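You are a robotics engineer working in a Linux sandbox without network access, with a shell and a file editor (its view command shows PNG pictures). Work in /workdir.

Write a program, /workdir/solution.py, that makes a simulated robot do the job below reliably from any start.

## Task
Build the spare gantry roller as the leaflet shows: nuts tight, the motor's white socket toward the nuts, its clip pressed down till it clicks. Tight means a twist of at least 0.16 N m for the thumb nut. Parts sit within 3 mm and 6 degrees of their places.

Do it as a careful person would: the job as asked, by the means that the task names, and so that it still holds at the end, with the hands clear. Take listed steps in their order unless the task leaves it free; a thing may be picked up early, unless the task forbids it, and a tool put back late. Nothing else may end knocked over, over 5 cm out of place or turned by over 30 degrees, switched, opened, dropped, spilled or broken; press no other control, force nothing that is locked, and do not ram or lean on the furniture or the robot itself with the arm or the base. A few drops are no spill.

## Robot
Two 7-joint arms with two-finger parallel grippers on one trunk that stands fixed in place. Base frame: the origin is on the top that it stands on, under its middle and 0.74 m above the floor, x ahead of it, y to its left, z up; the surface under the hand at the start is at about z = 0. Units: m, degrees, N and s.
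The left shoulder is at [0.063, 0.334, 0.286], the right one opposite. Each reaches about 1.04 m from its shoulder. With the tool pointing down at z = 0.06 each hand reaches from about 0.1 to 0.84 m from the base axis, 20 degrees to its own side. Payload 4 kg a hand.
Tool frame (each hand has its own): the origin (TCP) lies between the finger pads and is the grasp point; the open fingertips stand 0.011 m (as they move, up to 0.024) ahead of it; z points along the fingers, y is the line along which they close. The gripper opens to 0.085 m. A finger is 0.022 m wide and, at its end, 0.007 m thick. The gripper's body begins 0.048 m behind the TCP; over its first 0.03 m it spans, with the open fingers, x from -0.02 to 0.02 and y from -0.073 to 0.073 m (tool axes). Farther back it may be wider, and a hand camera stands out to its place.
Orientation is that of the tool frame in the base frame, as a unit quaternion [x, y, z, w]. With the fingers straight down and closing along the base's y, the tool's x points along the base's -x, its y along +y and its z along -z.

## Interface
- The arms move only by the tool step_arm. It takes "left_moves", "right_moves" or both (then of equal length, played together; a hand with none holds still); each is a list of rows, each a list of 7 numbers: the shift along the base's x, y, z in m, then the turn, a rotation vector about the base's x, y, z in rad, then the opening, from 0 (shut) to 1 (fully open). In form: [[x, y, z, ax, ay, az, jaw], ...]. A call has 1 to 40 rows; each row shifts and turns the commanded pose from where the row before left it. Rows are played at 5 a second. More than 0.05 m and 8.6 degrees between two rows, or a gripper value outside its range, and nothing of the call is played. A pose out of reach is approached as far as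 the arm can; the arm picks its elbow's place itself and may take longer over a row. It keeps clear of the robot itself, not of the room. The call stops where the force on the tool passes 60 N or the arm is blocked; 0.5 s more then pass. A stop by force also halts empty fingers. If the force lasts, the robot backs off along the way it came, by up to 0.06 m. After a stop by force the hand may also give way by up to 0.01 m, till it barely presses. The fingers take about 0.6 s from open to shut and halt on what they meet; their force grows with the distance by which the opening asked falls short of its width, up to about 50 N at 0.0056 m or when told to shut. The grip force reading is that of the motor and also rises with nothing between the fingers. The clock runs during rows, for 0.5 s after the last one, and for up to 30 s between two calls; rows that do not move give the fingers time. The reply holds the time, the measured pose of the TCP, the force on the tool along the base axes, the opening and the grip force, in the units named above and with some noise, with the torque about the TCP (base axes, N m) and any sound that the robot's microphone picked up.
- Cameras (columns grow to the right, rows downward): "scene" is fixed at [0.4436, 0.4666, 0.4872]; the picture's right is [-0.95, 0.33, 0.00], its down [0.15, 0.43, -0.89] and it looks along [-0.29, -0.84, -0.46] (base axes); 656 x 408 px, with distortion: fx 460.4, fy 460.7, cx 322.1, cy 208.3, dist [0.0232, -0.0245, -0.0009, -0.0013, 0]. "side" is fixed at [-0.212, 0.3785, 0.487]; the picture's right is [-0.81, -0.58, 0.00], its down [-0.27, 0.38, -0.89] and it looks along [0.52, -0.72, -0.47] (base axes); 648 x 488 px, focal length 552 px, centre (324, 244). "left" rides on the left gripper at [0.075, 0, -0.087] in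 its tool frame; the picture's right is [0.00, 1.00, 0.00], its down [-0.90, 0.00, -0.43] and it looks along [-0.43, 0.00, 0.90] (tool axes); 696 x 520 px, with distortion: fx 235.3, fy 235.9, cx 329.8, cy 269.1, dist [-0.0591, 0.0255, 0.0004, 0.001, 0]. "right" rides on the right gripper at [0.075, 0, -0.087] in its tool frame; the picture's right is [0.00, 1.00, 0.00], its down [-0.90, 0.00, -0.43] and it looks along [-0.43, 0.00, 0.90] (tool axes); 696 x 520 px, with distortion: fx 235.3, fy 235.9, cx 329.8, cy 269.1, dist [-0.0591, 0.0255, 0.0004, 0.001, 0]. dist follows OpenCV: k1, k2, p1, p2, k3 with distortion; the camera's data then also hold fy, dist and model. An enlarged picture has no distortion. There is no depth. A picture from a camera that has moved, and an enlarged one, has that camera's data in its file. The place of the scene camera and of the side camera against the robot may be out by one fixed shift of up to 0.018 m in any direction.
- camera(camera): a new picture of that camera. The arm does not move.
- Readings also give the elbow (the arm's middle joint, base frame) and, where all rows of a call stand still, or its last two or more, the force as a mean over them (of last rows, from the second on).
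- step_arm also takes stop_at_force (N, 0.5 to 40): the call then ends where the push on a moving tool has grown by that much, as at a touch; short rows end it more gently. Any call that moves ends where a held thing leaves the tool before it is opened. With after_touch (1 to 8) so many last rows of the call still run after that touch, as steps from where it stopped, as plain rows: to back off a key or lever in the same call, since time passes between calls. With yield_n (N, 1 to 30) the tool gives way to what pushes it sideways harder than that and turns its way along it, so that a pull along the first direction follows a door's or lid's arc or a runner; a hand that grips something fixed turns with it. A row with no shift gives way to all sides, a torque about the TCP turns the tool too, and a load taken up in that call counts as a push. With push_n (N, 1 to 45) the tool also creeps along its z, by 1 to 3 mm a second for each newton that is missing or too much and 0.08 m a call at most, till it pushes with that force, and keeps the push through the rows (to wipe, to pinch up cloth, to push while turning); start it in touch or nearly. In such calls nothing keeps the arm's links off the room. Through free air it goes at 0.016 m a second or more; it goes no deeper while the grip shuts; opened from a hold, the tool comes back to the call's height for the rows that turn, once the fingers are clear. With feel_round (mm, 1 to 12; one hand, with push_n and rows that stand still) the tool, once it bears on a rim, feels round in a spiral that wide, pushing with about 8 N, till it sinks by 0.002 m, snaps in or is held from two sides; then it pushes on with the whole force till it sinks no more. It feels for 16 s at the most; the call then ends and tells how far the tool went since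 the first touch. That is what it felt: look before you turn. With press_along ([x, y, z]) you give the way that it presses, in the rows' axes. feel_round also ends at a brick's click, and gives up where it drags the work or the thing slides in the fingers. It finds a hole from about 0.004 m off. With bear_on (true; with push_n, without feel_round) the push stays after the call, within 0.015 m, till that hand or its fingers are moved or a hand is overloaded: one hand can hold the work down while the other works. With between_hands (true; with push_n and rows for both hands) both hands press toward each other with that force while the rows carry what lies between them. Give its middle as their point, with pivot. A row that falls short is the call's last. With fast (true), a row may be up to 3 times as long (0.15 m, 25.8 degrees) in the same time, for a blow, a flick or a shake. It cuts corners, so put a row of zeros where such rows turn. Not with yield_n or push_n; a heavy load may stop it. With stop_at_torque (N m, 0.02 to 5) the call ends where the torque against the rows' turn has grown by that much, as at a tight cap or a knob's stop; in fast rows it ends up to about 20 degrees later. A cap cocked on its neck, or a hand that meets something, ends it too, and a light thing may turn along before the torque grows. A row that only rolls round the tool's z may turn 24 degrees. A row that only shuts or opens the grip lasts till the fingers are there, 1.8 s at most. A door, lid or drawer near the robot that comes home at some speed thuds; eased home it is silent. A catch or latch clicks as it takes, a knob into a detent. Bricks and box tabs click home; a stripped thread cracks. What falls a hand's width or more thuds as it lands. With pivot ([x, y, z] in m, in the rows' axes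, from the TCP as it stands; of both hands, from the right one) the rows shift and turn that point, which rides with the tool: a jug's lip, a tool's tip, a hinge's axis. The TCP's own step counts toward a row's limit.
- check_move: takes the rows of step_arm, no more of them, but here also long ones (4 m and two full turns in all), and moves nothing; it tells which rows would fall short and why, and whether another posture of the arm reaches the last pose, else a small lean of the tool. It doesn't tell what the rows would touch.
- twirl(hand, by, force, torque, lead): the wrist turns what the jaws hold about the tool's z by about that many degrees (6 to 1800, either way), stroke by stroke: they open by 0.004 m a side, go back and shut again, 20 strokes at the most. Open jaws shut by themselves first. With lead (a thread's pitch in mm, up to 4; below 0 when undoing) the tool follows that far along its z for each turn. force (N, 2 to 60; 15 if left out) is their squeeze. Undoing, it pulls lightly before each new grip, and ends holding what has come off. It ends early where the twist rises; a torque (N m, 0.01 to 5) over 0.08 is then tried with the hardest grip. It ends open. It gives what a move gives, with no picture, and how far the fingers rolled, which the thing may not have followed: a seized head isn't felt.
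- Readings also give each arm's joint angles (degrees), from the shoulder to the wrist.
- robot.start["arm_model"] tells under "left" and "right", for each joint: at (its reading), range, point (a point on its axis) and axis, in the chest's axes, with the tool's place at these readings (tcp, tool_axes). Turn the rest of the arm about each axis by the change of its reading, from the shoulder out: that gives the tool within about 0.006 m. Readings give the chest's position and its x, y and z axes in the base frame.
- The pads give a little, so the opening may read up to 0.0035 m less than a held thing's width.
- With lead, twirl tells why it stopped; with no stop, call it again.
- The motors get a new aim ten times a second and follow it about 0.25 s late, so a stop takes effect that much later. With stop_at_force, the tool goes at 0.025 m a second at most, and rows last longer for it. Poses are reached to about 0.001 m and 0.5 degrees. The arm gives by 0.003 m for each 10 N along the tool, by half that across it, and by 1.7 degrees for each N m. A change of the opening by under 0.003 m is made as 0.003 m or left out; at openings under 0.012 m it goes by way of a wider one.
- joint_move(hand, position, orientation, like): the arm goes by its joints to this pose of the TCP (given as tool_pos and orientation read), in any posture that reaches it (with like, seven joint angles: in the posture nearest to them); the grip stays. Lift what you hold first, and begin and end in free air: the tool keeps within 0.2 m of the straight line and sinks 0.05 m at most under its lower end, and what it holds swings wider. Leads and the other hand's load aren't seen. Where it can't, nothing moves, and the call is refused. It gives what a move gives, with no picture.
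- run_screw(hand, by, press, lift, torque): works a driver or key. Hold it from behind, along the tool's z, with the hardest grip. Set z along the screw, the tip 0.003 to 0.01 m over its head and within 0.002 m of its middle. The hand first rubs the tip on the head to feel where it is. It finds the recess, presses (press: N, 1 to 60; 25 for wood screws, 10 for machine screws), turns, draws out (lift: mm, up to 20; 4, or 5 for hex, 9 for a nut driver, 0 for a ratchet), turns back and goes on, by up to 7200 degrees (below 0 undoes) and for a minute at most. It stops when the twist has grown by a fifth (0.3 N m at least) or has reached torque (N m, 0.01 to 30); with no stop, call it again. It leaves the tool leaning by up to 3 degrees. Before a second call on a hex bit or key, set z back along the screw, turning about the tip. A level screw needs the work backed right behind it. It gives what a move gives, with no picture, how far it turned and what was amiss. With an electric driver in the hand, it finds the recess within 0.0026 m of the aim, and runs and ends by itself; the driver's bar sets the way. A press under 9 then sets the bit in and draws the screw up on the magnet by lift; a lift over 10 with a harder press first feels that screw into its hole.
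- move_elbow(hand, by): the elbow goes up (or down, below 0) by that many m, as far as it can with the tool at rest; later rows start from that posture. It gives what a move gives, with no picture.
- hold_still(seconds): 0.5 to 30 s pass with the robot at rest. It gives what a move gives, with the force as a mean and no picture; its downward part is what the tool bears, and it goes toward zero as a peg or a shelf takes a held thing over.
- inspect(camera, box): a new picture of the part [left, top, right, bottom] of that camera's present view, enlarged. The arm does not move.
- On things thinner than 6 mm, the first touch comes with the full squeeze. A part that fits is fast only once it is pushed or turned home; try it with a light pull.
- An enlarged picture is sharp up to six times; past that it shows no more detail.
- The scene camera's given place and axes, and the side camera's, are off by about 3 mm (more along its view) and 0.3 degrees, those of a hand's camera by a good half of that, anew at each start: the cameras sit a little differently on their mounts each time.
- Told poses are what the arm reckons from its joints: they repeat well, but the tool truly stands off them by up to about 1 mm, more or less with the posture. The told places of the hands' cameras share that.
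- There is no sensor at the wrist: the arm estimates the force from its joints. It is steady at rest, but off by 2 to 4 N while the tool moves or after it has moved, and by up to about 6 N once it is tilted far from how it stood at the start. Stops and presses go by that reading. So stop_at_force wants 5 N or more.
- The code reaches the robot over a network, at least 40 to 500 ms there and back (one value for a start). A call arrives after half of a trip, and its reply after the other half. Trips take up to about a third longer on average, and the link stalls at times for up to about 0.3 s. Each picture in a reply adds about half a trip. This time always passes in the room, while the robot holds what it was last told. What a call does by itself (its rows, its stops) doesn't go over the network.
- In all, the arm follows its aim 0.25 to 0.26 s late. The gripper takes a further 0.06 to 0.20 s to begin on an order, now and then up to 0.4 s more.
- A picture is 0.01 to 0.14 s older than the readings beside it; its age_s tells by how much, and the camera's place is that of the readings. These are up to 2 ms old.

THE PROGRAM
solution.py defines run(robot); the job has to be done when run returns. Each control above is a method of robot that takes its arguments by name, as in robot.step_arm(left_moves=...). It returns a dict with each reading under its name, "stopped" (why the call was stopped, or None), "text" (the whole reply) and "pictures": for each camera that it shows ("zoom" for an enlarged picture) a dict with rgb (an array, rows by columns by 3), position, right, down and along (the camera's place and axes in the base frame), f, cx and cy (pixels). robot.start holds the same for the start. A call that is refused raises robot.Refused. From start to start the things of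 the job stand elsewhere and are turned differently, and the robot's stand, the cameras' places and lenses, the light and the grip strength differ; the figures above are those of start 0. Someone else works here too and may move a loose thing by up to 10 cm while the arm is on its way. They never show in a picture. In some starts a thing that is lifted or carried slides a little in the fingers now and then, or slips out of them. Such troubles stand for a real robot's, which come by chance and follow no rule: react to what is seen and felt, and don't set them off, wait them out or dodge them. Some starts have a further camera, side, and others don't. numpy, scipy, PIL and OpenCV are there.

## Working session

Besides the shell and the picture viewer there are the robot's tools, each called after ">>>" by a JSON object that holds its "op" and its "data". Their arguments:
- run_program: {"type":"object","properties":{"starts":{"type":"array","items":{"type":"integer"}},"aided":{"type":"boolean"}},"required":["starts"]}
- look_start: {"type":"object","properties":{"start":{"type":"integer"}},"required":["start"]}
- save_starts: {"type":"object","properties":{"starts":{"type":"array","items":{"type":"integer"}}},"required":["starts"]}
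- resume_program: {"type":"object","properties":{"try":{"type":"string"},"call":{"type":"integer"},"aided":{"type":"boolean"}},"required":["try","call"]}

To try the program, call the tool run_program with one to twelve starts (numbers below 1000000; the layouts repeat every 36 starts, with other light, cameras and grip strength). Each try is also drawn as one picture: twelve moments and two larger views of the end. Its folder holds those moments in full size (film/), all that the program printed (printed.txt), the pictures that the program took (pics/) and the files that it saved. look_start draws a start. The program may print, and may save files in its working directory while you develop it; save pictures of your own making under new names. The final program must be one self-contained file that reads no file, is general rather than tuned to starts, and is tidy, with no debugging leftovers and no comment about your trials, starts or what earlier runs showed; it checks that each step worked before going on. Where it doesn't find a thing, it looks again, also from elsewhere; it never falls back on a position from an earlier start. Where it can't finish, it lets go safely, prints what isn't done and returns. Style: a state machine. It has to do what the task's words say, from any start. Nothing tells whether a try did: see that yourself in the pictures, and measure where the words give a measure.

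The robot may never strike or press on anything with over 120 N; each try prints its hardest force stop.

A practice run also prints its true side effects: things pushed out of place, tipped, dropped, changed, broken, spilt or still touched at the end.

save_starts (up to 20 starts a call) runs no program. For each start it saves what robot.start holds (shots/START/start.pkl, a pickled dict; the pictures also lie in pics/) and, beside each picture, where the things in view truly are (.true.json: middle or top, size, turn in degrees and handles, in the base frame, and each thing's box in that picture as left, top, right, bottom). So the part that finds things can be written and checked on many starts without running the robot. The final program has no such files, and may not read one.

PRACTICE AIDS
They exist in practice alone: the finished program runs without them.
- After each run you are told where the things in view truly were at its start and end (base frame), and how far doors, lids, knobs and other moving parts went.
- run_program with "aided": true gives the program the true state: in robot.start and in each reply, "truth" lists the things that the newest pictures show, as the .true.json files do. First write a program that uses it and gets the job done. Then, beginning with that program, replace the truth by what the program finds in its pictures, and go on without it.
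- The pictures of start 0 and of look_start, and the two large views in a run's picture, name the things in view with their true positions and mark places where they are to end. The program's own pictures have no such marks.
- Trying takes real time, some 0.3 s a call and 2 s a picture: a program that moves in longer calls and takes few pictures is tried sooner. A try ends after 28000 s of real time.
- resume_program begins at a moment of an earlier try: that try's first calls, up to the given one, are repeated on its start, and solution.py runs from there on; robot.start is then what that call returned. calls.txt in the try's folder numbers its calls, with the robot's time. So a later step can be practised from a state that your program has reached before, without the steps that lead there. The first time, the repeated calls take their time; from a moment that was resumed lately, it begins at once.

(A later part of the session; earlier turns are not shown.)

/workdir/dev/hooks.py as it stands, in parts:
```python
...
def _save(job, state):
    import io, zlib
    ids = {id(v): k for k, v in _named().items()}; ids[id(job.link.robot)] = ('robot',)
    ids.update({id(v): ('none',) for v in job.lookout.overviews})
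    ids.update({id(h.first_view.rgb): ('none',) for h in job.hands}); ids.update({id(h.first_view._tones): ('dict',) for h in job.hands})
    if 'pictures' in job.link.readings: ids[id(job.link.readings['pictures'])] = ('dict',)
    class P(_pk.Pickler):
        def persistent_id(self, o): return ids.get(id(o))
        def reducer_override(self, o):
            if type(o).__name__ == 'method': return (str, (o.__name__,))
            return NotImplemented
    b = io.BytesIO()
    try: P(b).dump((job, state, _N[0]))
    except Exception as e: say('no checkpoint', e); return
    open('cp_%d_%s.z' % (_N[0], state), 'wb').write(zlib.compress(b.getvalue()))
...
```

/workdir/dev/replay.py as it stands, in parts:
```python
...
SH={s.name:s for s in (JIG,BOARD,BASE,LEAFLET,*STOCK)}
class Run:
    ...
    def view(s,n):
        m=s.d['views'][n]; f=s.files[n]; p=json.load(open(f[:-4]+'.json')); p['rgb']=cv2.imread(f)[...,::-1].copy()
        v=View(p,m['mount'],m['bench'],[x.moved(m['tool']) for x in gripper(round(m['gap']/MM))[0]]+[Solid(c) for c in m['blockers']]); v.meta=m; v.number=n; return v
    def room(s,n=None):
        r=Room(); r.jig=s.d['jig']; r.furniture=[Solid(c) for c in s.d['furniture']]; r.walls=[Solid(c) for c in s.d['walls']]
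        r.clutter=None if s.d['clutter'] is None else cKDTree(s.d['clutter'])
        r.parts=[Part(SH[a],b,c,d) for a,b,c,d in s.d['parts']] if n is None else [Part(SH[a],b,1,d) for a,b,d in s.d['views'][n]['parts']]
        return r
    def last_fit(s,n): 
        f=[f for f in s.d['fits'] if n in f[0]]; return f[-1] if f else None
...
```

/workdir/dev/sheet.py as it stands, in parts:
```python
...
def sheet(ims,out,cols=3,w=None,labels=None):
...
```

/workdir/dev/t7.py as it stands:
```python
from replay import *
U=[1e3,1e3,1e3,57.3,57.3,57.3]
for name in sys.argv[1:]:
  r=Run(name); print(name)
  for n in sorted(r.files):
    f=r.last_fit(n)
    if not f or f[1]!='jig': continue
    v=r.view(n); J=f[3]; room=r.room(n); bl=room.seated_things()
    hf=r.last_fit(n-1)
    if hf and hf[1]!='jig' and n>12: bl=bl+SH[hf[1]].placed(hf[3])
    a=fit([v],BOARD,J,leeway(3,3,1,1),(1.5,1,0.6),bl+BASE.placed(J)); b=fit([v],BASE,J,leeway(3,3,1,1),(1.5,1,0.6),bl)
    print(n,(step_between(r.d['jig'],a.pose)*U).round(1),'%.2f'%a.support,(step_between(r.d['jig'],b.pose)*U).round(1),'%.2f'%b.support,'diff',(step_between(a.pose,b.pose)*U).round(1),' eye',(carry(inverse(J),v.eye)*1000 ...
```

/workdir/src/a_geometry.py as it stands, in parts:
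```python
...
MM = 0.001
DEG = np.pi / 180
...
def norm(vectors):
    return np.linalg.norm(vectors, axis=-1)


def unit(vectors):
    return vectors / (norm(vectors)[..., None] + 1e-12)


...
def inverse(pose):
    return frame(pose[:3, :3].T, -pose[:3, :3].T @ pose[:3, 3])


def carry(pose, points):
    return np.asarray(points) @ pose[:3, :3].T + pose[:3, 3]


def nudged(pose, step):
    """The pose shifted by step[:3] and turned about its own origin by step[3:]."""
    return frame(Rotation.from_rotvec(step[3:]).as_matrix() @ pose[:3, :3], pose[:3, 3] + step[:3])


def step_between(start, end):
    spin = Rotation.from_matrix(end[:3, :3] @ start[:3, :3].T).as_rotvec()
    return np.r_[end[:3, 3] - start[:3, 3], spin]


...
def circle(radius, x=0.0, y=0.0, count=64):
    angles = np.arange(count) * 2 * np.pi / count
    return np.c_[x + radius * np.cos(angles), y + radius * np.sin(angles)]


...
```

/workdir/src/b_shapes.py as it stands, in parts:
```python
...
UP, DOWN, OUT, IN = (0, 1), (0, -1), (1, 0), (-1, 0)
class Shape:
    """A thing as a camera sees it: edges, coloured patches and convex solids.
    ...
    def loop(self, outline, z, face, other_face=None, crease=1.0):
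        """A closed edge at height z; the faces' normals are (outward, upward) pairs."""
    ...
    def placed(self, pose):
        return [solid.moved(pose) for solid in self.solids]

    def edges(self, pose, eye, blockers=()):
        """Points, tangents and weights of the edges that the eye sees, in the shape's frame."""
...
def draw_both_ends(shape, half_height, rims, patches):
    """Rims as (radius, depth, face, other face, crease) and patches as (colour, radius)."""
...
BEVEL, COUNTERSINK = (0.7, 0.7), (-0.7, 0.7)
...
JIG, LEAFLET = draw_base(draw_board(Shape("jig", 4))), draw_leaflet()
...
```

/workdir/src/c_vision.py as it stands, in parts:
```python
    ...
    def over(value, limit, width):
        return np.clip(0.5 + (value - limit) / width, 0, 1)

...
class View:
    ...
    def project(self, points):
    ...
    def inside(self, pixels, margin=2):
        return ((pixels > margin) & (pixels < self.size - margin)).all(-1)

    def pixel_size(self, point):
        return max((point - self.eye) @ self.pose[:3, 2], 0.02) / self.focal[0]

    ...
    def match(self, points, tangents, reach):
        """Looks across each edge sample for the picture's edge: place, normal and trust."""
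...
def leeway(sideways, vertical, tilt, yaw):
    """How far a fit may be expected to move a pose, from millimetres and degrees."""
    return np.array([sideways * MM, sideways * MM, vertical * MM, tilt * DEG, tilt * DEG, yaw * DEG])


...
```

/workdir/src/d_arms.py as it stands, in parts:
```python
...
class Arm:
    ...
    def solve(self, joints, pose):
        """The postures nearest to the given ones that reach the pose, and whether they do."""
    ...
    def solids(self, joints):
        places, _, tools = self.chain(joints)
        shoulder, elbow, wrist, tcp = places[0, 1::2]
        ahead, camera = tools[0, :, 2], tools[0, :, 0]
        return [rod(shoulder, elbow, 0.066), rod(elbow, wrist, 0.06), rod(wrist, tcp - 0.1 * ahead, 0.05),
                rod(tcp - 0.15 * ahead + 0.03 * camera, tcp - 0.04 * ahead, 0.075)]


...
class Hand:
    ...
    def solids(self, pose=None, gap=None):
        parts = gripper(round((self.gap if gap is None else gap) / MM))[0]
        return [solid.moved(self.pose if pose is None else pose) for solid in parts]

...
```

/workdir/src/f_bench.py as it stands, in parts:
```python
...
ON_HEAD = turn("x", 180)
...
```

View /workdir/view/a.png

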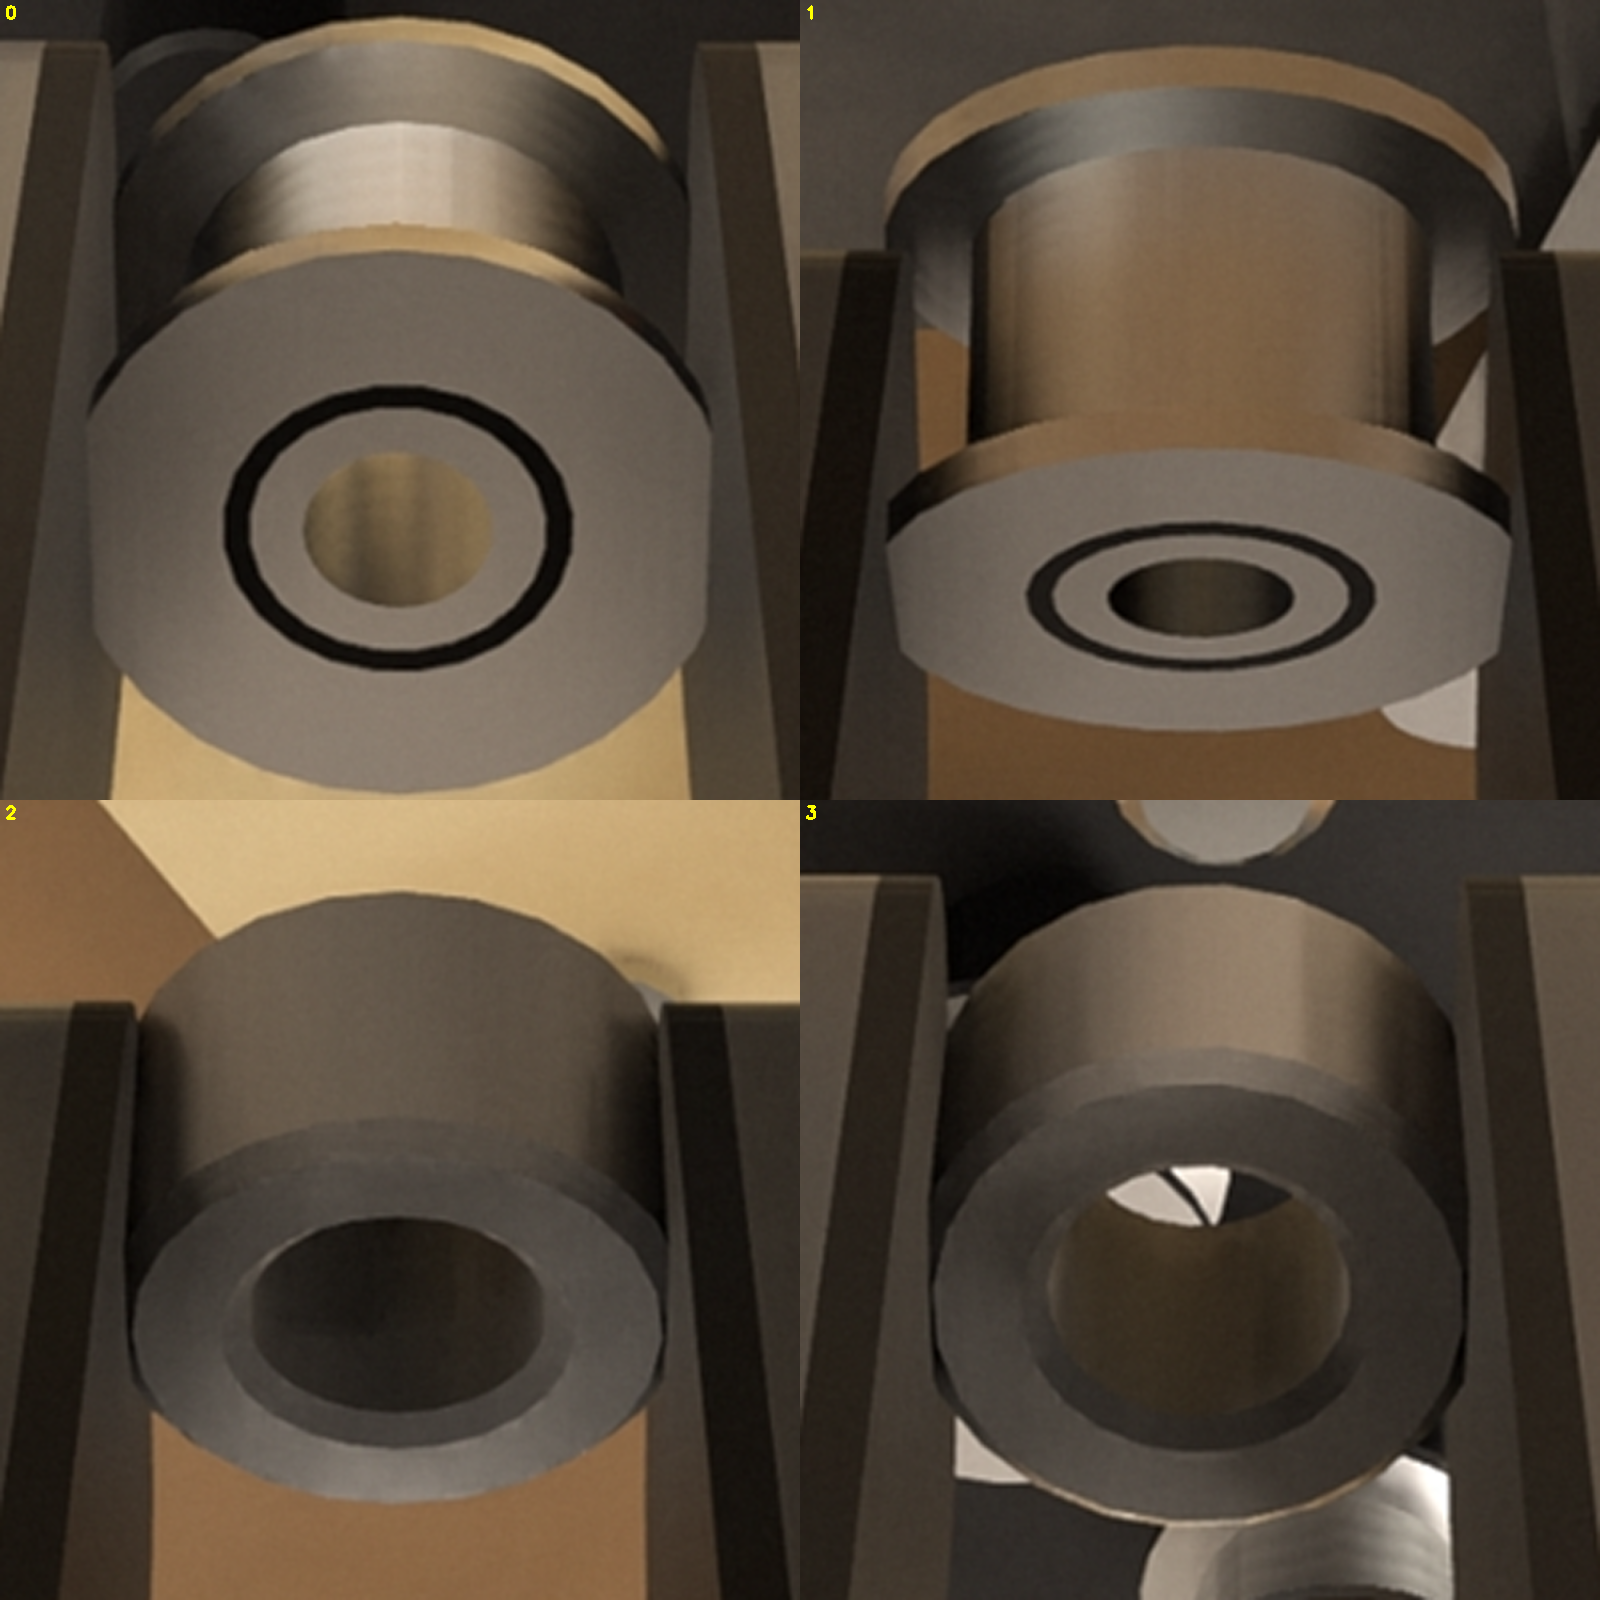

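```bash
cd /workdir && cat > dev/rings.py <<'X'
"""joint fit of ring rims over many pictures"""
from replay import *
from scipy.sparse import lil_matrix
RIMS={
'spacer':(5,[(8,0.7,BEVEL,OUT),(7.3,0,UP,BEVEL),(5,0,UP,COUNTERSINK),(4.2,0.7,COUNTERSINK,IN)],{(0,0),(1,1),(2,1)}),
'idler':(6,[(9,0,UP,OUT),(9,1,OUT,DOWN),(4.8,0,UP,UP),(4.2,0,UP,UP),(2.65,0,UP,IN),(6.1,1.3,OUT,DOWN)],{(0,0),(0,1)}),
'wheel':(7,[(17,0.5,BEVEL,OUT),(17,1.3,OUT,DOWN),(11,0,UP,IN),(9.2,0.5,UP,UP),(5.7,0.5,UP,UP),(4.2,0.8,UP,IN),(16.5,0,UP,BEVEL)],{(0,0),(2,1),(6,1)}),
}
name=sys.argv[1]; H,rims,fixed=RIMS[name]; full=SH[name]
par=np.array([r[:2] for r in rims],float)
obs=[]
for run in sys.argv[2:]:
    r=Run(run)
    for n in sorted(r.files):
        f=r.last_fit(n)
        if f and f[1]==name and f[4]>0.55 and len(f[0])==1:
            v=r.view(n)
            if v.pixel_size(f[3][:3,3])<0.17e-3:
                held=norm(f[3][:3,3]-v.meta['tool'][:3,3])<0.035
                bl=[] if held else [s for p in r.room(n).parts if p.seated for s in p.solids()]+JIG.placed(v.meta['jig'])
                pose=f[3] if f[3][2,2]>0 else f[3]@ON_HEAD
                obs.append([v,pose,pose.copy(),held,bl,run,n])
obs=[o for o in obs if o[3]][:24]+[o for o in obs if not o[3]][:24]
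print(len(obs),'pictures',sum(o[3] for o in obs),'held')
for it,reach in enumerate((0.5,0.35,0.25,0.2)):
    M=[]
    for k,(v,pose,_,held,bl,*_) in enumerate(obs):
        for i,((r0,d0),(_,_,fa,fb)) in enumerate(zip(par,rims)):
            for side in (1,-1):
                s=Shape('x',0.8); s.solids=full.solids; s.loop(circle(r0,count=256),side*(H-d0),(fa[0],side*fa[1]),(fb[0],side*fb[1]),0.7)
                P,T,w=s.edges(pose,v.eye,v.blockers+bl); ok=v.inside(v.project(carry(pose,P)),4); P,T=P[ok],T[ok]
                if held and len(P):
                    y=carry(inverse(v.meta['tool'])@pose,P)[:,1]-(inverse(v.meta['tool'])@pose)[1,3]; ok=abs(y)<v.meta['gap']/2-0.6e-3; P,T=P[ok],T[ok]
                if len(P)>3:
                    pl,ac,tr=v.match(carry(pose,P),T@pose[:3,:3].T,reach*MM)
                    M.append((k,i,side,unit(P[:,:2]),pl,ac,tr))
    def res(x,parts=False):
        p=x[:par.size].reshape(-1,2); out=[]
        poses=[nudged(o[1],x[par.size+6*k:][:6]*[1e-3,1e-3,1e-3,DEG,DEG,DEG]) for k,o in enumerate(obs)]
        for k,i,side,d,pl,ac,tr in M:
            P=np.c_[d*p[i,0],np.full(len(d),side*(H-p[i,1]))]*MM
            out.append(((pl-obs[k][0].project(carry(poses[k],P)))*ac).sum(1)*np.sqrt(tr))
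        if parts: return out,poses
        for k,o in enumerate(obs):
            out.append(step_between(o[2],poses[k])/(leeway(20,20,20,1) if o[3] else leeway(20,20,0.7,1))*2)
        out.append(np.array([(p[i,j]-rims[i][j])*(1e3 if (i,j) in fixed else 1) for i in range(len(p)) for j in (0,1)]))
        return np.concatenate(out)
    x0=np.r_[par.ravel(),np.zeros(6*len(obs))]; S=lil_matrix((len(res(x0)),len(x0))); a=0
    for k,i,side,d,*_ in M: S[a:a+len(d),2*i:2*i+2]=1; S[a:a+len(d),par.size+6*k:par.size+6*k+6]=1; a+=len(d)
    for k in range(len(obs)): S[a:a+6,par.size+6*k:par.size+6*k+6]=1; a+=6
    for j in range(par.size): S[a+j,j]=1
    x=x0
    from scipy.optimize._numdiff import approx_derivative, group_columns
    g=group_columns(S)
    for _ in range(4):
        e=res(x); J=approx_derivative(res,x,sparsity=(S,g),abs_step=1e-4).toarray(); w=1/(1+(e/0.7)**2); w[-par.size-6*len(obs):]=1
        x=x-np.linalg.solve(J.T@(J*w[:,None]),J.T@(w*e))
    out,poses=res(x,True); par=x[:par.size].reshape(-1,2)
    for o,p in zip(obs,poses): o[1]=p
print(par.round(3))
for i in range(len(par)):
    for side in (1,-1):
        e=np.concatenate([[]]+[e for e,m in zip(out,M) if m[1]==i and m[2]==side]); t=np.concatenate([[]]+[m[6] for m in M if m[1]==i and m[2]==side])
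        if len(e): print(i,side,len(e),'trust %.2f mad %.2f px'%(t.mean(),np.median(abs(e[t>0.5])) if (t>.5).any() else -1))
for o in obs:
    T=inverse(o[0].meta['tool'])@o[1]
    print(o[5],o[6],'held' if o[3] else 'free',(T[:3,3]*1e3).round(1) if o[3] else (o[1][:3,3]*1e3).round(1),'lean',np.round(np.degrees(np.arcsin(T[:2,2])),1) if o[3] else '','moved',(step_between(o[2],o[1])*[1e3,1e3,1e3,57,57,57]).round(1)[:5])
ims=[]
for o in obs[:2]+obs[-1:]:
    s=Shape('x',0.5); s.solids=full.solids; draw_both_ends(s,H,[(*p,*r[2:],1) for p,r in zip(par,rims)],[]); ims.append(over(o[0],[(s,o[1])],scale=3,crop=30))
sheet(ims,'view/a.png',3,w=660)
X
time python dev/rings.py wheel 011_start3 012 013 014
```

```text
35 pictures 21 held
[[17.     0.81 ]
 [16.999  0.822]
 [10.494  0.002]
 [ 9.248  0.638]
 [ 5.975  0.472]
 [ 4.219  0.712]
 [16.353 -0.001]]
0 1 3801 trust 0.84 mad 0.36 px
0 -1 1805 trust 0.95 mad 0.27 px
1 1 1809 trust 0.74 mad 0.52 px
1 -1 2156 trust 0.90 mad 0.30 px
2 1 2797 trust 0.96 mad 0.45 px
3 1 2448 trust 0.95 mad 0.44 px
4 1 1537 trust 0.94 mad 0.74 px
5 1 1038 trust 0.85 mad 1.24 px
6 1 4113 trust 0.83 mad 0.47 px
011_start3 133 held [-0.6 -0.  17.9] lean [ 1.  -0.1] moved [ 0.  -0.1  0.3  0.3  0. ]
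011_start3 149 held [-1.  -0.4 17.6] lean [1.4 0.3] moved [ 0.1 -0.   0.3  0.3  0. ]
011_start3 165 held [-1.2 -0.4 17.7] lean [ 1.2 -0. ] moved [ 0.  -0.1  0.2  0.5  0.2]
012 106 held [ 1.1 -0.1 18.1] lean [0.9 0.4] moved [ 0.1 -0.4  0.8 -1.3 -1.2]
012 118 held [ 1.  -0.2 17.9] lean [1.3 0.3] moved [-0.1 -0.3  0.8 -1.1  0.4]
012 130 held [ 7.9  0.1 18.8] lean [-14.9   0.1] moved [ 0.3 -0.7  0.9  0.4 -0. ]
012 136 held [ 8.2  0.4 18.1] lean [-15.3   0.8] moved [ 0.8 -0.4  1.1 -0.6  0. ]
012 142 held [ 8.7  0.8 18.1] lean [-15.4   0.5] moved [ 0.9  0.   1.1 -0.1 -0.1]
012 148 held [ 7.9  0.5 17.6] lean [-15.4   0.7] moved [ 0.7 -0.4  1.  -0.8  0.2]
012 158 held [ 1.4  0.4 18.5] lean [1.6 0.3] moved [ 0.3 -0.1  0.7 -0.7 -1.1]
012 164 held [ 1.4 -0.  18.1] lean [1.6 0.4] moved [ 0.2 -0.2  0.7 -0.9 -0.8]
012 170 held [ 0.7 -0.2 18. ] lean [1.7 0.4] moved [ 0.1 -0.3  0.7 -1.4 -0.5]
012 177 held [ 0.5  0.2 17.9] lean [1.7 0.3] moved [-0.1 -0.3  0.6 -1.2  0.3]
012 187 held [ 1.4 -0.  18.1] lean [1.2 0.4] moved [ 0.1 -0.3  0.7 -1.3 -0.6]
012 193 held [ 1.8  0.1 18.1] lean [1.2 0.4] moved [ 0.3 -0.3  0.7 -1.4 -0.3]
012 199 held [ 2.   0.3 18.2] lean [1.3 0.4] moved [ 0.3 -0.1  0.7 -0.4 -1.1]
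012 205 held [ 1.9  0.7 18.3] lean [1.2 0.4] moved [ 0.3 -0.   0.6 -0.6 -1.1]
012 209 held [ 1.1  0.2 18.2] lean [1.4 0.4] moved [ 0.2 -0.2  0.7 -1.  -0.8]
013 130 held [ 7.6  0.4 18.4] lean [-15.2   0.3] moved [ 0.4 -0.7  1.  -0.1  0.3]
014 158 held [ 1.4  0.5 18.1] lean [1.6 0.3] moved [ 0.3 -0.1  0.7 -0.5 -1.1]
014 221 held [ 1.4  0.6 18.1] lean [2.1 0.3] moved [ 0.3 -0.   0.6 -0.3 -1.1]
011_start3 126 free [221.1 114.9   6.6] lean  moved [-0.3 -0.  -0.2  0.1  0.3]
011_start3 139 free [280.4  12.   33.1] lean  moved [-0.1  0.  -0.1  0.1 -0.3]
011_start3 142 free [308.5 228.9   6.7] lean  moved [-0.2 -0.2 -0.1 -0.1  0.3]
011_start3 155 free [280.3 -72.   33.2] lean  moved [-0.2 -0.1 -0.2  0.2 -0.1]
011_start3 158 free [332.9 351.9   6.6] lean  moved [ 0.  -0.3 -0.1 -0.3  0.2]
011_start3 171 free [228.5 -29.7  32.8] lean  moved [-0.2 -0.1 -0.2  0.1 -0.9]
012 101 free [221.8 116.1   8. ] lean  moved [ 0.3 -0.4  1.1  1.  -0.1]
012 111 free [281.8  13.1  33.8] lean  moved [-0.1  0.2 -0.4 -0.1 -0.2]
012 113 free [310.  230.3   9. ] lean  moved [ 0.6 -0.5  2.1  0.9  0.1]
012 123 free [282.  -70.6  34. ] lean  moved [ 0.1  0.4 -0.8 -0.6  0.1]
012 125 free [333.5 355.1   9.4] lean  moved [ 0.1 -1.3  2.5  0.9 -0. ]
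012 153 free [383.  252.    8.7] lean  moved [ 0.5 -0.3  1.8  0.7  0.6]
012 182 free [361.4 191.6   7.9] lean  moved [ 0.  -0.3  1.1  1.  -0.2]
013 136 free [229.8 -27.3  33.8] lean  moved [-0.1  0.2 -0.3 -0.1 -0.5]
real	0m10.426s
user	0m10.526s
sys	0m0.724s
```

View /workdir/view/a.png

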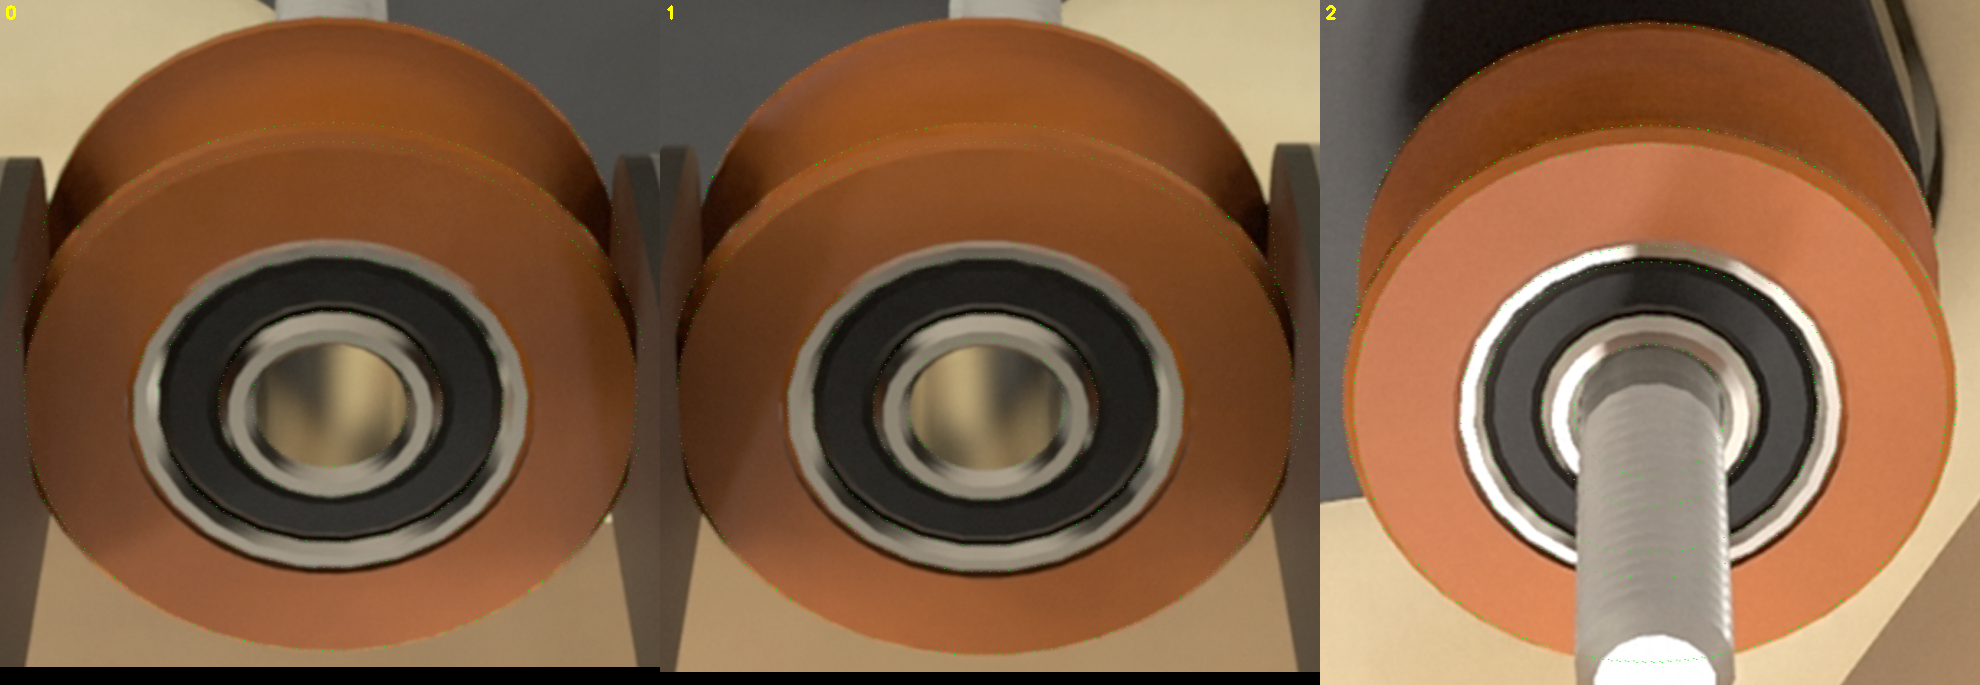

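```bash
cd /workdir && grep -h '^mount' -B9 runs/011_start3/log.txt | grep -v 'hold\|inspect' | cut -c1-170; grep -h '^plan' runs/011_start3/log.txt | cut -c1-170;  python dev/t7.py 011_start3 | cut -c1-50,105-
```

```text
#1 t4.8 cpu-0.0 joint_move left  -> [269.7 -37.4 199.8] F[0.9, -0.9, -0.2] gap85.3 gf0 q[ 60  22   0 100   0  58 139] off1
#4 t10.4 cpu0.1 joint_move left  -> [269.8 -37.6 170. ] F[0.4, -0.1, -0.4] gap85.3 gf0 q[ 62  24   2 103  -1  53  81] off2
#7 t16.1 cpu0.1 joint_move left  -> [269.5 -37.6 199.5] F[1.1, 0.2, 0.3] gap85.3 gf0 q[ 60  22   0 100   0  58  20] off0
mount [-0.1959  1.2285 -1.2331  0.0526  0.0835  0.041 ] jig [280.1, -29.5, 0.0, 0.2, 0.1]
plan idler [423.6, 201.9, 5.9, 0.2, 0.1] left pitch 0 cost 8.2 pick 0.1 place 3.9 [ 19.  28.  -0. 115.   0.  37.  -5.] [ 54.  30.  -0. 107.  -0.  43.   6.]
plan idler [79.7, 54.4, 5.9, 0.7, 0.1] left pitch -30 cost 22.2 pick 6.7 place 3.7 [ 56.  32.   7. 125. -35.  50. -22.] [ 40.  29.   4. 121. -63.  34. -57.]
plan spacer [426.4, 63.2, 4.9, -0.0, 0.0] left pitch 0 cost 11.0 pick 1.6 place 6.5 [ 36.  34.  -0. 102.   0.  43. -51.] [ 55.  26.  -0. 114.  -0.  39. -55.]
plan spacer [461.4, 137.3, 4.9, 0.0, 0.0] left pitch 0 cost 10.9 pick 1.3 place 7.4 [ 25.  34.  -0. 104.   0.  43. -56.] [ 61.  33.  -0. 101.  -0.  46. -61.]
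plan spacer [177.5, -100.0, 5.1, -1.6, 0.0] left pitch 0 cost 10.1 pick 2.7 place 6.5 [ 74.  34.  -0. 104.   0.  43. -73.] [ 65.  28.  -0. 112.  -0.  40. -80.]
plan wheel [221.4, 114.3, 6.8, 0.5, 0.1] left pitch 0 cost 9.1 pick 5.8 place 1.4 [ 53.  18.  -0. 136.   0.  26. -54.] [ 55.  27.  -0. 114.  -0.  39. -40.]
plan wheel [309.2, 229.7, 6.7, -0.1, 0.1] left pitch 0 cost 11.0 pick 6.1 place 2.0 [ 21.  18.  -0. 136.   0.  26. -67.] [ 61.  34.  -0. 101.  -0.  46. -76.]
plan wheel [333.1, 353.0, 6.7, 0.5, 0.1] left pitch 0 cost 11.2 pick 4.8 place 1.4 [ -5.  18.  -0. 135.   0.  27. -86.] [ 65.  28.  -0. 112.  -0.  40. -80.]
plan spacer [248.4, 167.0, 4.7, 0.3, 0.0] left pitch -15 cost 20.6 pick 0.1 place 12.8 [ 33.  23.   4. 128. -13.  42. -19.] [ 47.  32.   1. 105. -14.  54. -37.]
plan spacer [47.0, 131.8, 5.0, 0.3, 0.0] left pitch -30 cost 25.9 pick 1.3 place 12.7 [ 69.  27.   4. 132. -25.  49. -14.] [ 46.  29.   4. 122. -65.  31. -60.]
plan spacer [59.2, 257.8, 4.7, 0.0, 0.0] left pitch -45 cost 38.3 pick 6.3 place 12.8 [ 52.  43. -37. 133.  16.  57. -30.] [74. 58.  0. 67. 11. 99. 13.]
011_start3
3 [-0.3 -0.1 -1.5  0.  -0.   0. ] 0.98 [-0.3 -0.1 .3  0. ]  eye [-81.  17. 289.]
6 [-0.2 -0.6 -1.3 -0.  -0.2 -0. ] 0.98 [ 0.1 -0.4 .   0.1]  eye [-68. -56. 259.]
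9 [ 0.3 -0.1 -1.6  0.1 -0.3 -0. ] 0.98 [ 0.2 -0.3 .2  0. ]  eye [  3. -81. 289.]
51 [-0.2 -0.3 -0.3  0.  -0.1  0. ] 0.97 [-0.3 -0.20.1 -0.2]  eye [ 63. -50. 199.]
69 [-0.4 -0.7  0.1  0.2 -0.1 -0. ] 0.86 [-0.7 -1. 0.1  0.1]  eye [ 56.  99. 152.]
85 [-0.3 -0.2 -0.5  0.1 -0.2  0. ] 0.97 [-0.4  0.10.3 -0.2]  eye [ 74.  42. 199.]
101 [-0.7 -0.2 -0.4  0.2 -0.2 -0. ] 0.97 [-0.8 -0. 0.2 -0.2]  eye [ 74. -41. 198.]
117 [-0.4 -0.3 -0.3  0.1 -0.2  0. ] 0.97 [-0.3 -0. 0.1 -0.2]  eye [ 20.  20. 199.]
134 [-0.1  0.  -0.4  0.  -0.2  0. ] 0.98 [-0.2  0. 0.  -0.1]  eye [ 71.  23. 199.]
150 [-0.3 -0.3 -0.1  0.2 -0.2  0. ] 0.97 [-0.5 -0. 0.1 -0.1]  eye [ 72. -22. 197.]
166 [-0.7  0.  -0.2  0.1 -0.2 -0. ] 0.97 [-0.3 -0. 0.1  0. ]  eye [ 20.  20. 198.]
184 [-0.3 -0.4 -0.3  0.2 -0.2  0. ] 0.97 [-0.4 -0. 0.2 -0. ]  eye [ 98.  43. 178.]
202 [-0.4 -0.7  0.3  0.1 -0.1 -0. ] 0.96 [-0.2 -0. 0.   0. ]  eye [ 30.  70. 151.]
```

```bash
cd /workdir && python dev/rings.py spacer 011_start3 012 013 010 | cut -c1-110 | head -60; cp view/a.png view/b.png;  python dev/rings.py idler 011_start3 011_start5 012 010 009| cut -c1-110; python - <<'X'
import cv2,numpy as np
a,b=cv2.imread('/workdir/view/a.png'),cv2.imread('/workdir/view/b.png'); cv2.imwrite('/workdir/view/a.png',np.vstack([b,a]))
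X
```

```text
32 pictures 11 held
[[ 8.     0.737]
 [ 7.292 -0.   ]
 [ 4.822 -0.   ]
 [ 4.098  0.728]]
0 1 1551 trust 0.88 mad 0.15 px
0 -1 802 trust 0.91 mad 0.15 px
1 1 1624 trust 0.78 mad 0.24 px
1 -1 38 trust 0.89 mad 0.23 px
2 1 1058 trust 0.83 mad 0.18 px
3 1 790 trust 0.87 mad 0.27 px
011_start3 84 held [-0.8 -0.4 21.4] lean [-0.5 -0. ] moved [ 0.1  0.   0.2  0.  -0.1]
011_start3 100 held [-1.  -0.1 21.5] lean [-0.4  0.2] moved [-0.1  0.  -0.1  0.4 -0. ]
011_start3 116 held [-0.5 -0.3 21.4] lean [-0.5 -0.2] moved [ 0.  -0.   0.1 -0.1 -0. ]
011_start3 183 held [ 2.6 -0.  22.7] lean [-15.3   0.1] moved [ 0.2  0.   0.2 -0.   0.1]
011_start3 201 held [ 6.5 -0.8 22.6] lean [-30.5  -0.6] moved [ 0.2  0.7  0.4  0.2 -0.1]
012 69 held [ 4.8  0.5 22.7] lean [-15.1   0.5] moved [ 0.5 -0.2  0.5  0.5  0.1]
012 81 held [ 0.2  0.6 21. ] lean [0.  0.4] moved [-0.2 -0.5  0.8  0.  -0.4]
012 93 held [-0.9 -0.3 20.6] lean [0.1 0. ] moved [-0.  -0.4  0.6  0.2  0. ]
013 144 held [ 0.4  0.2 21.4] lean [-0.2  0.5] moved [ 0.4 -0.1  0.6 -0.1  0.2]
013 156 held [ 1.4  0.  20.8] lean [-0.   0.5] moved [ 0.2 -0.2  0.4  0.2  0.1]
013 186 held [ 7.8  0.  21.9] lean [-44.7   0.1] moved [ 0.2 -0.4  0.1  0.  -0.1]
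011_start3 77 free [426.2  62.8   5.3] lean  moved [ 0.1  0.   0.3  0.1 -0.1]
011_start3 90 free [280.3  12.1  21.4] lean  moved [-0.1 -0.  -0.3  0.1  0. ]
011_start3 93 free [461.5 136.6   5.1] lean  moved [ 0.1  0.   0.2  0.1 -0.1]
011_start3 106 free [280.2 -71.6  21.8] lean  moved [ 0. -0. -0.  0.  0.]
011_start3 109 free [176.5 -99.2   5. ] lean  moved [-0.   0.  -0.   0.  -0.1]
011_start3 122 free [228.9 -29.4  21.5] lean  moved [-0.1 -0.  -0.3  0.1  0.1]
011_start3 176 free [247.3 166.8   5.4] lean  moved [ 0.3  0.   0.5  0.1 -0.2]
011_start3 189 free [280.9  12.1  45.5] lean  moved [ 0.1 -0.   0.1  0.  -0.1]
011_start3 193 free [ 45.8 132.4   5.4] lean  moved [ 0.2 -0.1  0.3  0.1 -0.2]
011_start3 207 free [280.3 -71.3  45.5] lean  moved [ 0.1  0.2  0.2  0.2 -0.1]
011_start3 211 free [ 58.5 258.4   5.7] lean  moved [ 0.2 -0.7  0.6 -0.2 -0.1]
012 64 free [177.7 -98.8   5. ] lean  moved [-0.  -0.   0.   0.2 -0.1]
012 74 free [281.6  14.3  22. ] lean  moved [ 0.  -0.   0.1  0.1  0.1]
012 76 free [426.3  64.9   5.5] lean  moved [-0.1 -0.2  0.6  0.2 -0.1]
012 86 free [281.2 -70.1  21.3] lean  moved [ 0.   0.1 -0.3  0.1 -0.1]
012 88 free [247.8 168.2   6.3] lean  moved [ 0.  -0.6  1.4  0.2 -0.1]
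012 98 free [230.2 -29.3  21.7] lean  moved [-0.  -0.1  0.2  0.2 -0.1]
013 139 free [ 46.6 133.    6.2] lean  moved [ 0.4  0.1  1.   0.2 -0. ]
013 149 free [282.3  12.8  45.7] lean  moved [-0.  -0.  -0.1  0.1  0.1]
013 151 free [462.7 137.5   6.9] lean  moved [ 0.6 -0.4  1.8  0.3 -0.1]
013 181 free [ 58.2 262.2   8.6] lean  moved [ 0.1 -0.3  0.3  0.3  0.1]
22 pictures 7 held
[[ 9.    -0.   ]
 [ 9.013  1.203]
 [ 4.667 -0.008]
 [ 4.056 -0.002]
 [ 2.5   -0.004]
 [ 6.527  1.627]]
0 1 1372 trust 0.93 mad 0.14 px
0 -1 617 trust 0.88 mad 0.72 px
1 1 615 trust 0.79 mad 0.27 px
1 -1 874 trust 0.83 mad 0.28 px
2 1 750 trust 0.98 mad 0.23 px
3 1 638 trust 0.98 mad 0.16 px
4 1 341 trust 0.92 mad 0.18 px
5 -1 591 trust 0.63 mad 0.19 px
011_start3 50 held [-0.1  0.6 20.1] lean [0.1 0.5] moved [-0.1  0.1 -0.2  0.3 -0.1]
011_start3 68 held [ 6.2 -0.7 22.2] lean [-30.3   0.1] moved [-0.1 -0.2 -0.1  0.  -0.1]
011_start5 56 held [ 0.  -0.5 19.3] lean [ 0.2 -0.2] moved [-0.1 -0.   0.1  0.2  0.1]
012 45 held [ 0.8  1.8 20.2] lean [ 0.  -0.1] moved [-0.  -0.1 -0.1 -0.3  0.2]
012 57 held [ 6.7  1.5 21.7] lean [-30.3   0.4] moved [ 0.  -0.2 -0.1  0.   0.1]
009 41 held [ 0.3 -0.9 19.8] lean [-0.1 -0.1] moved [ 0.  -0.1 -0.1 -0.1 -0.1]
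009 60 held [ 3.6  0.2 22.2] lean [-14.5   0.1] moved [ 0.   0.1 -0.1  0.2 -0.1]
011_start3 43 free [423.9 201.1   6.7] lean  moved [ 0.4 -0.1  0.8  0.  -0.1]
011_start3 56 free [305.9 -16.   37.8] lean  moved [ 0.4 -0.7  1.4 -0.1 -0.1]
011_start3 60 free [78.  54.7  6.2] lean  moved [ 0.3  0.   0.2  0.1 -0. ]
011_start3 74 free [305.9 -44.5  37.3] lean  moved [ 0.   0.   0.   0.2 -0.1]
011_start5 48 free [218.2 192.7   7. ] lean  moved [-0.1 -0.5  1.   0.1  0. ]
011_start5 62 free [305.5 -17.1  37.8] lean  moved [-0.5 -0.5  1.1 -0.5  0.7]
011_start5 66 free [125.   39.5   6.3] lean  moved [-0.2  0.1  0.5  0.1 -0.1]
012 27 free [426.  202.9   8.4] lean  moved [-0.5  1.   2.4  0.2  0.1]
012 39 free [397.9 138.1   7.9] lean  moved [-0.6  0.7  1.8  0.1 -0. ]
012 50 free [309.  -13.6  37.7] lean  moved [-0.1  0.4  0.7  0.6  0.2]
012 52 free [80.1 54.4  6.9] lean  moved [0.3 0.6 0.5 0.3 0.1]
009 32 free [362.3 109.4   6.5] lean  moved [-0.3  0.1  0.6 -0.   0.1]
009 48 free [306.4 -16.3  37.7] lean  moved [-0.2  0.4  0.7  0.8  0.3]
009 52 free [110.2 251.    6.4] lean  moved [ 0.  -0.4  0.5 -0.2  0.1]
009 67 free [306.1 -44.2  37.7] lean  moved [-0.1 -0.5  0.6 -0.4  0.2]
```

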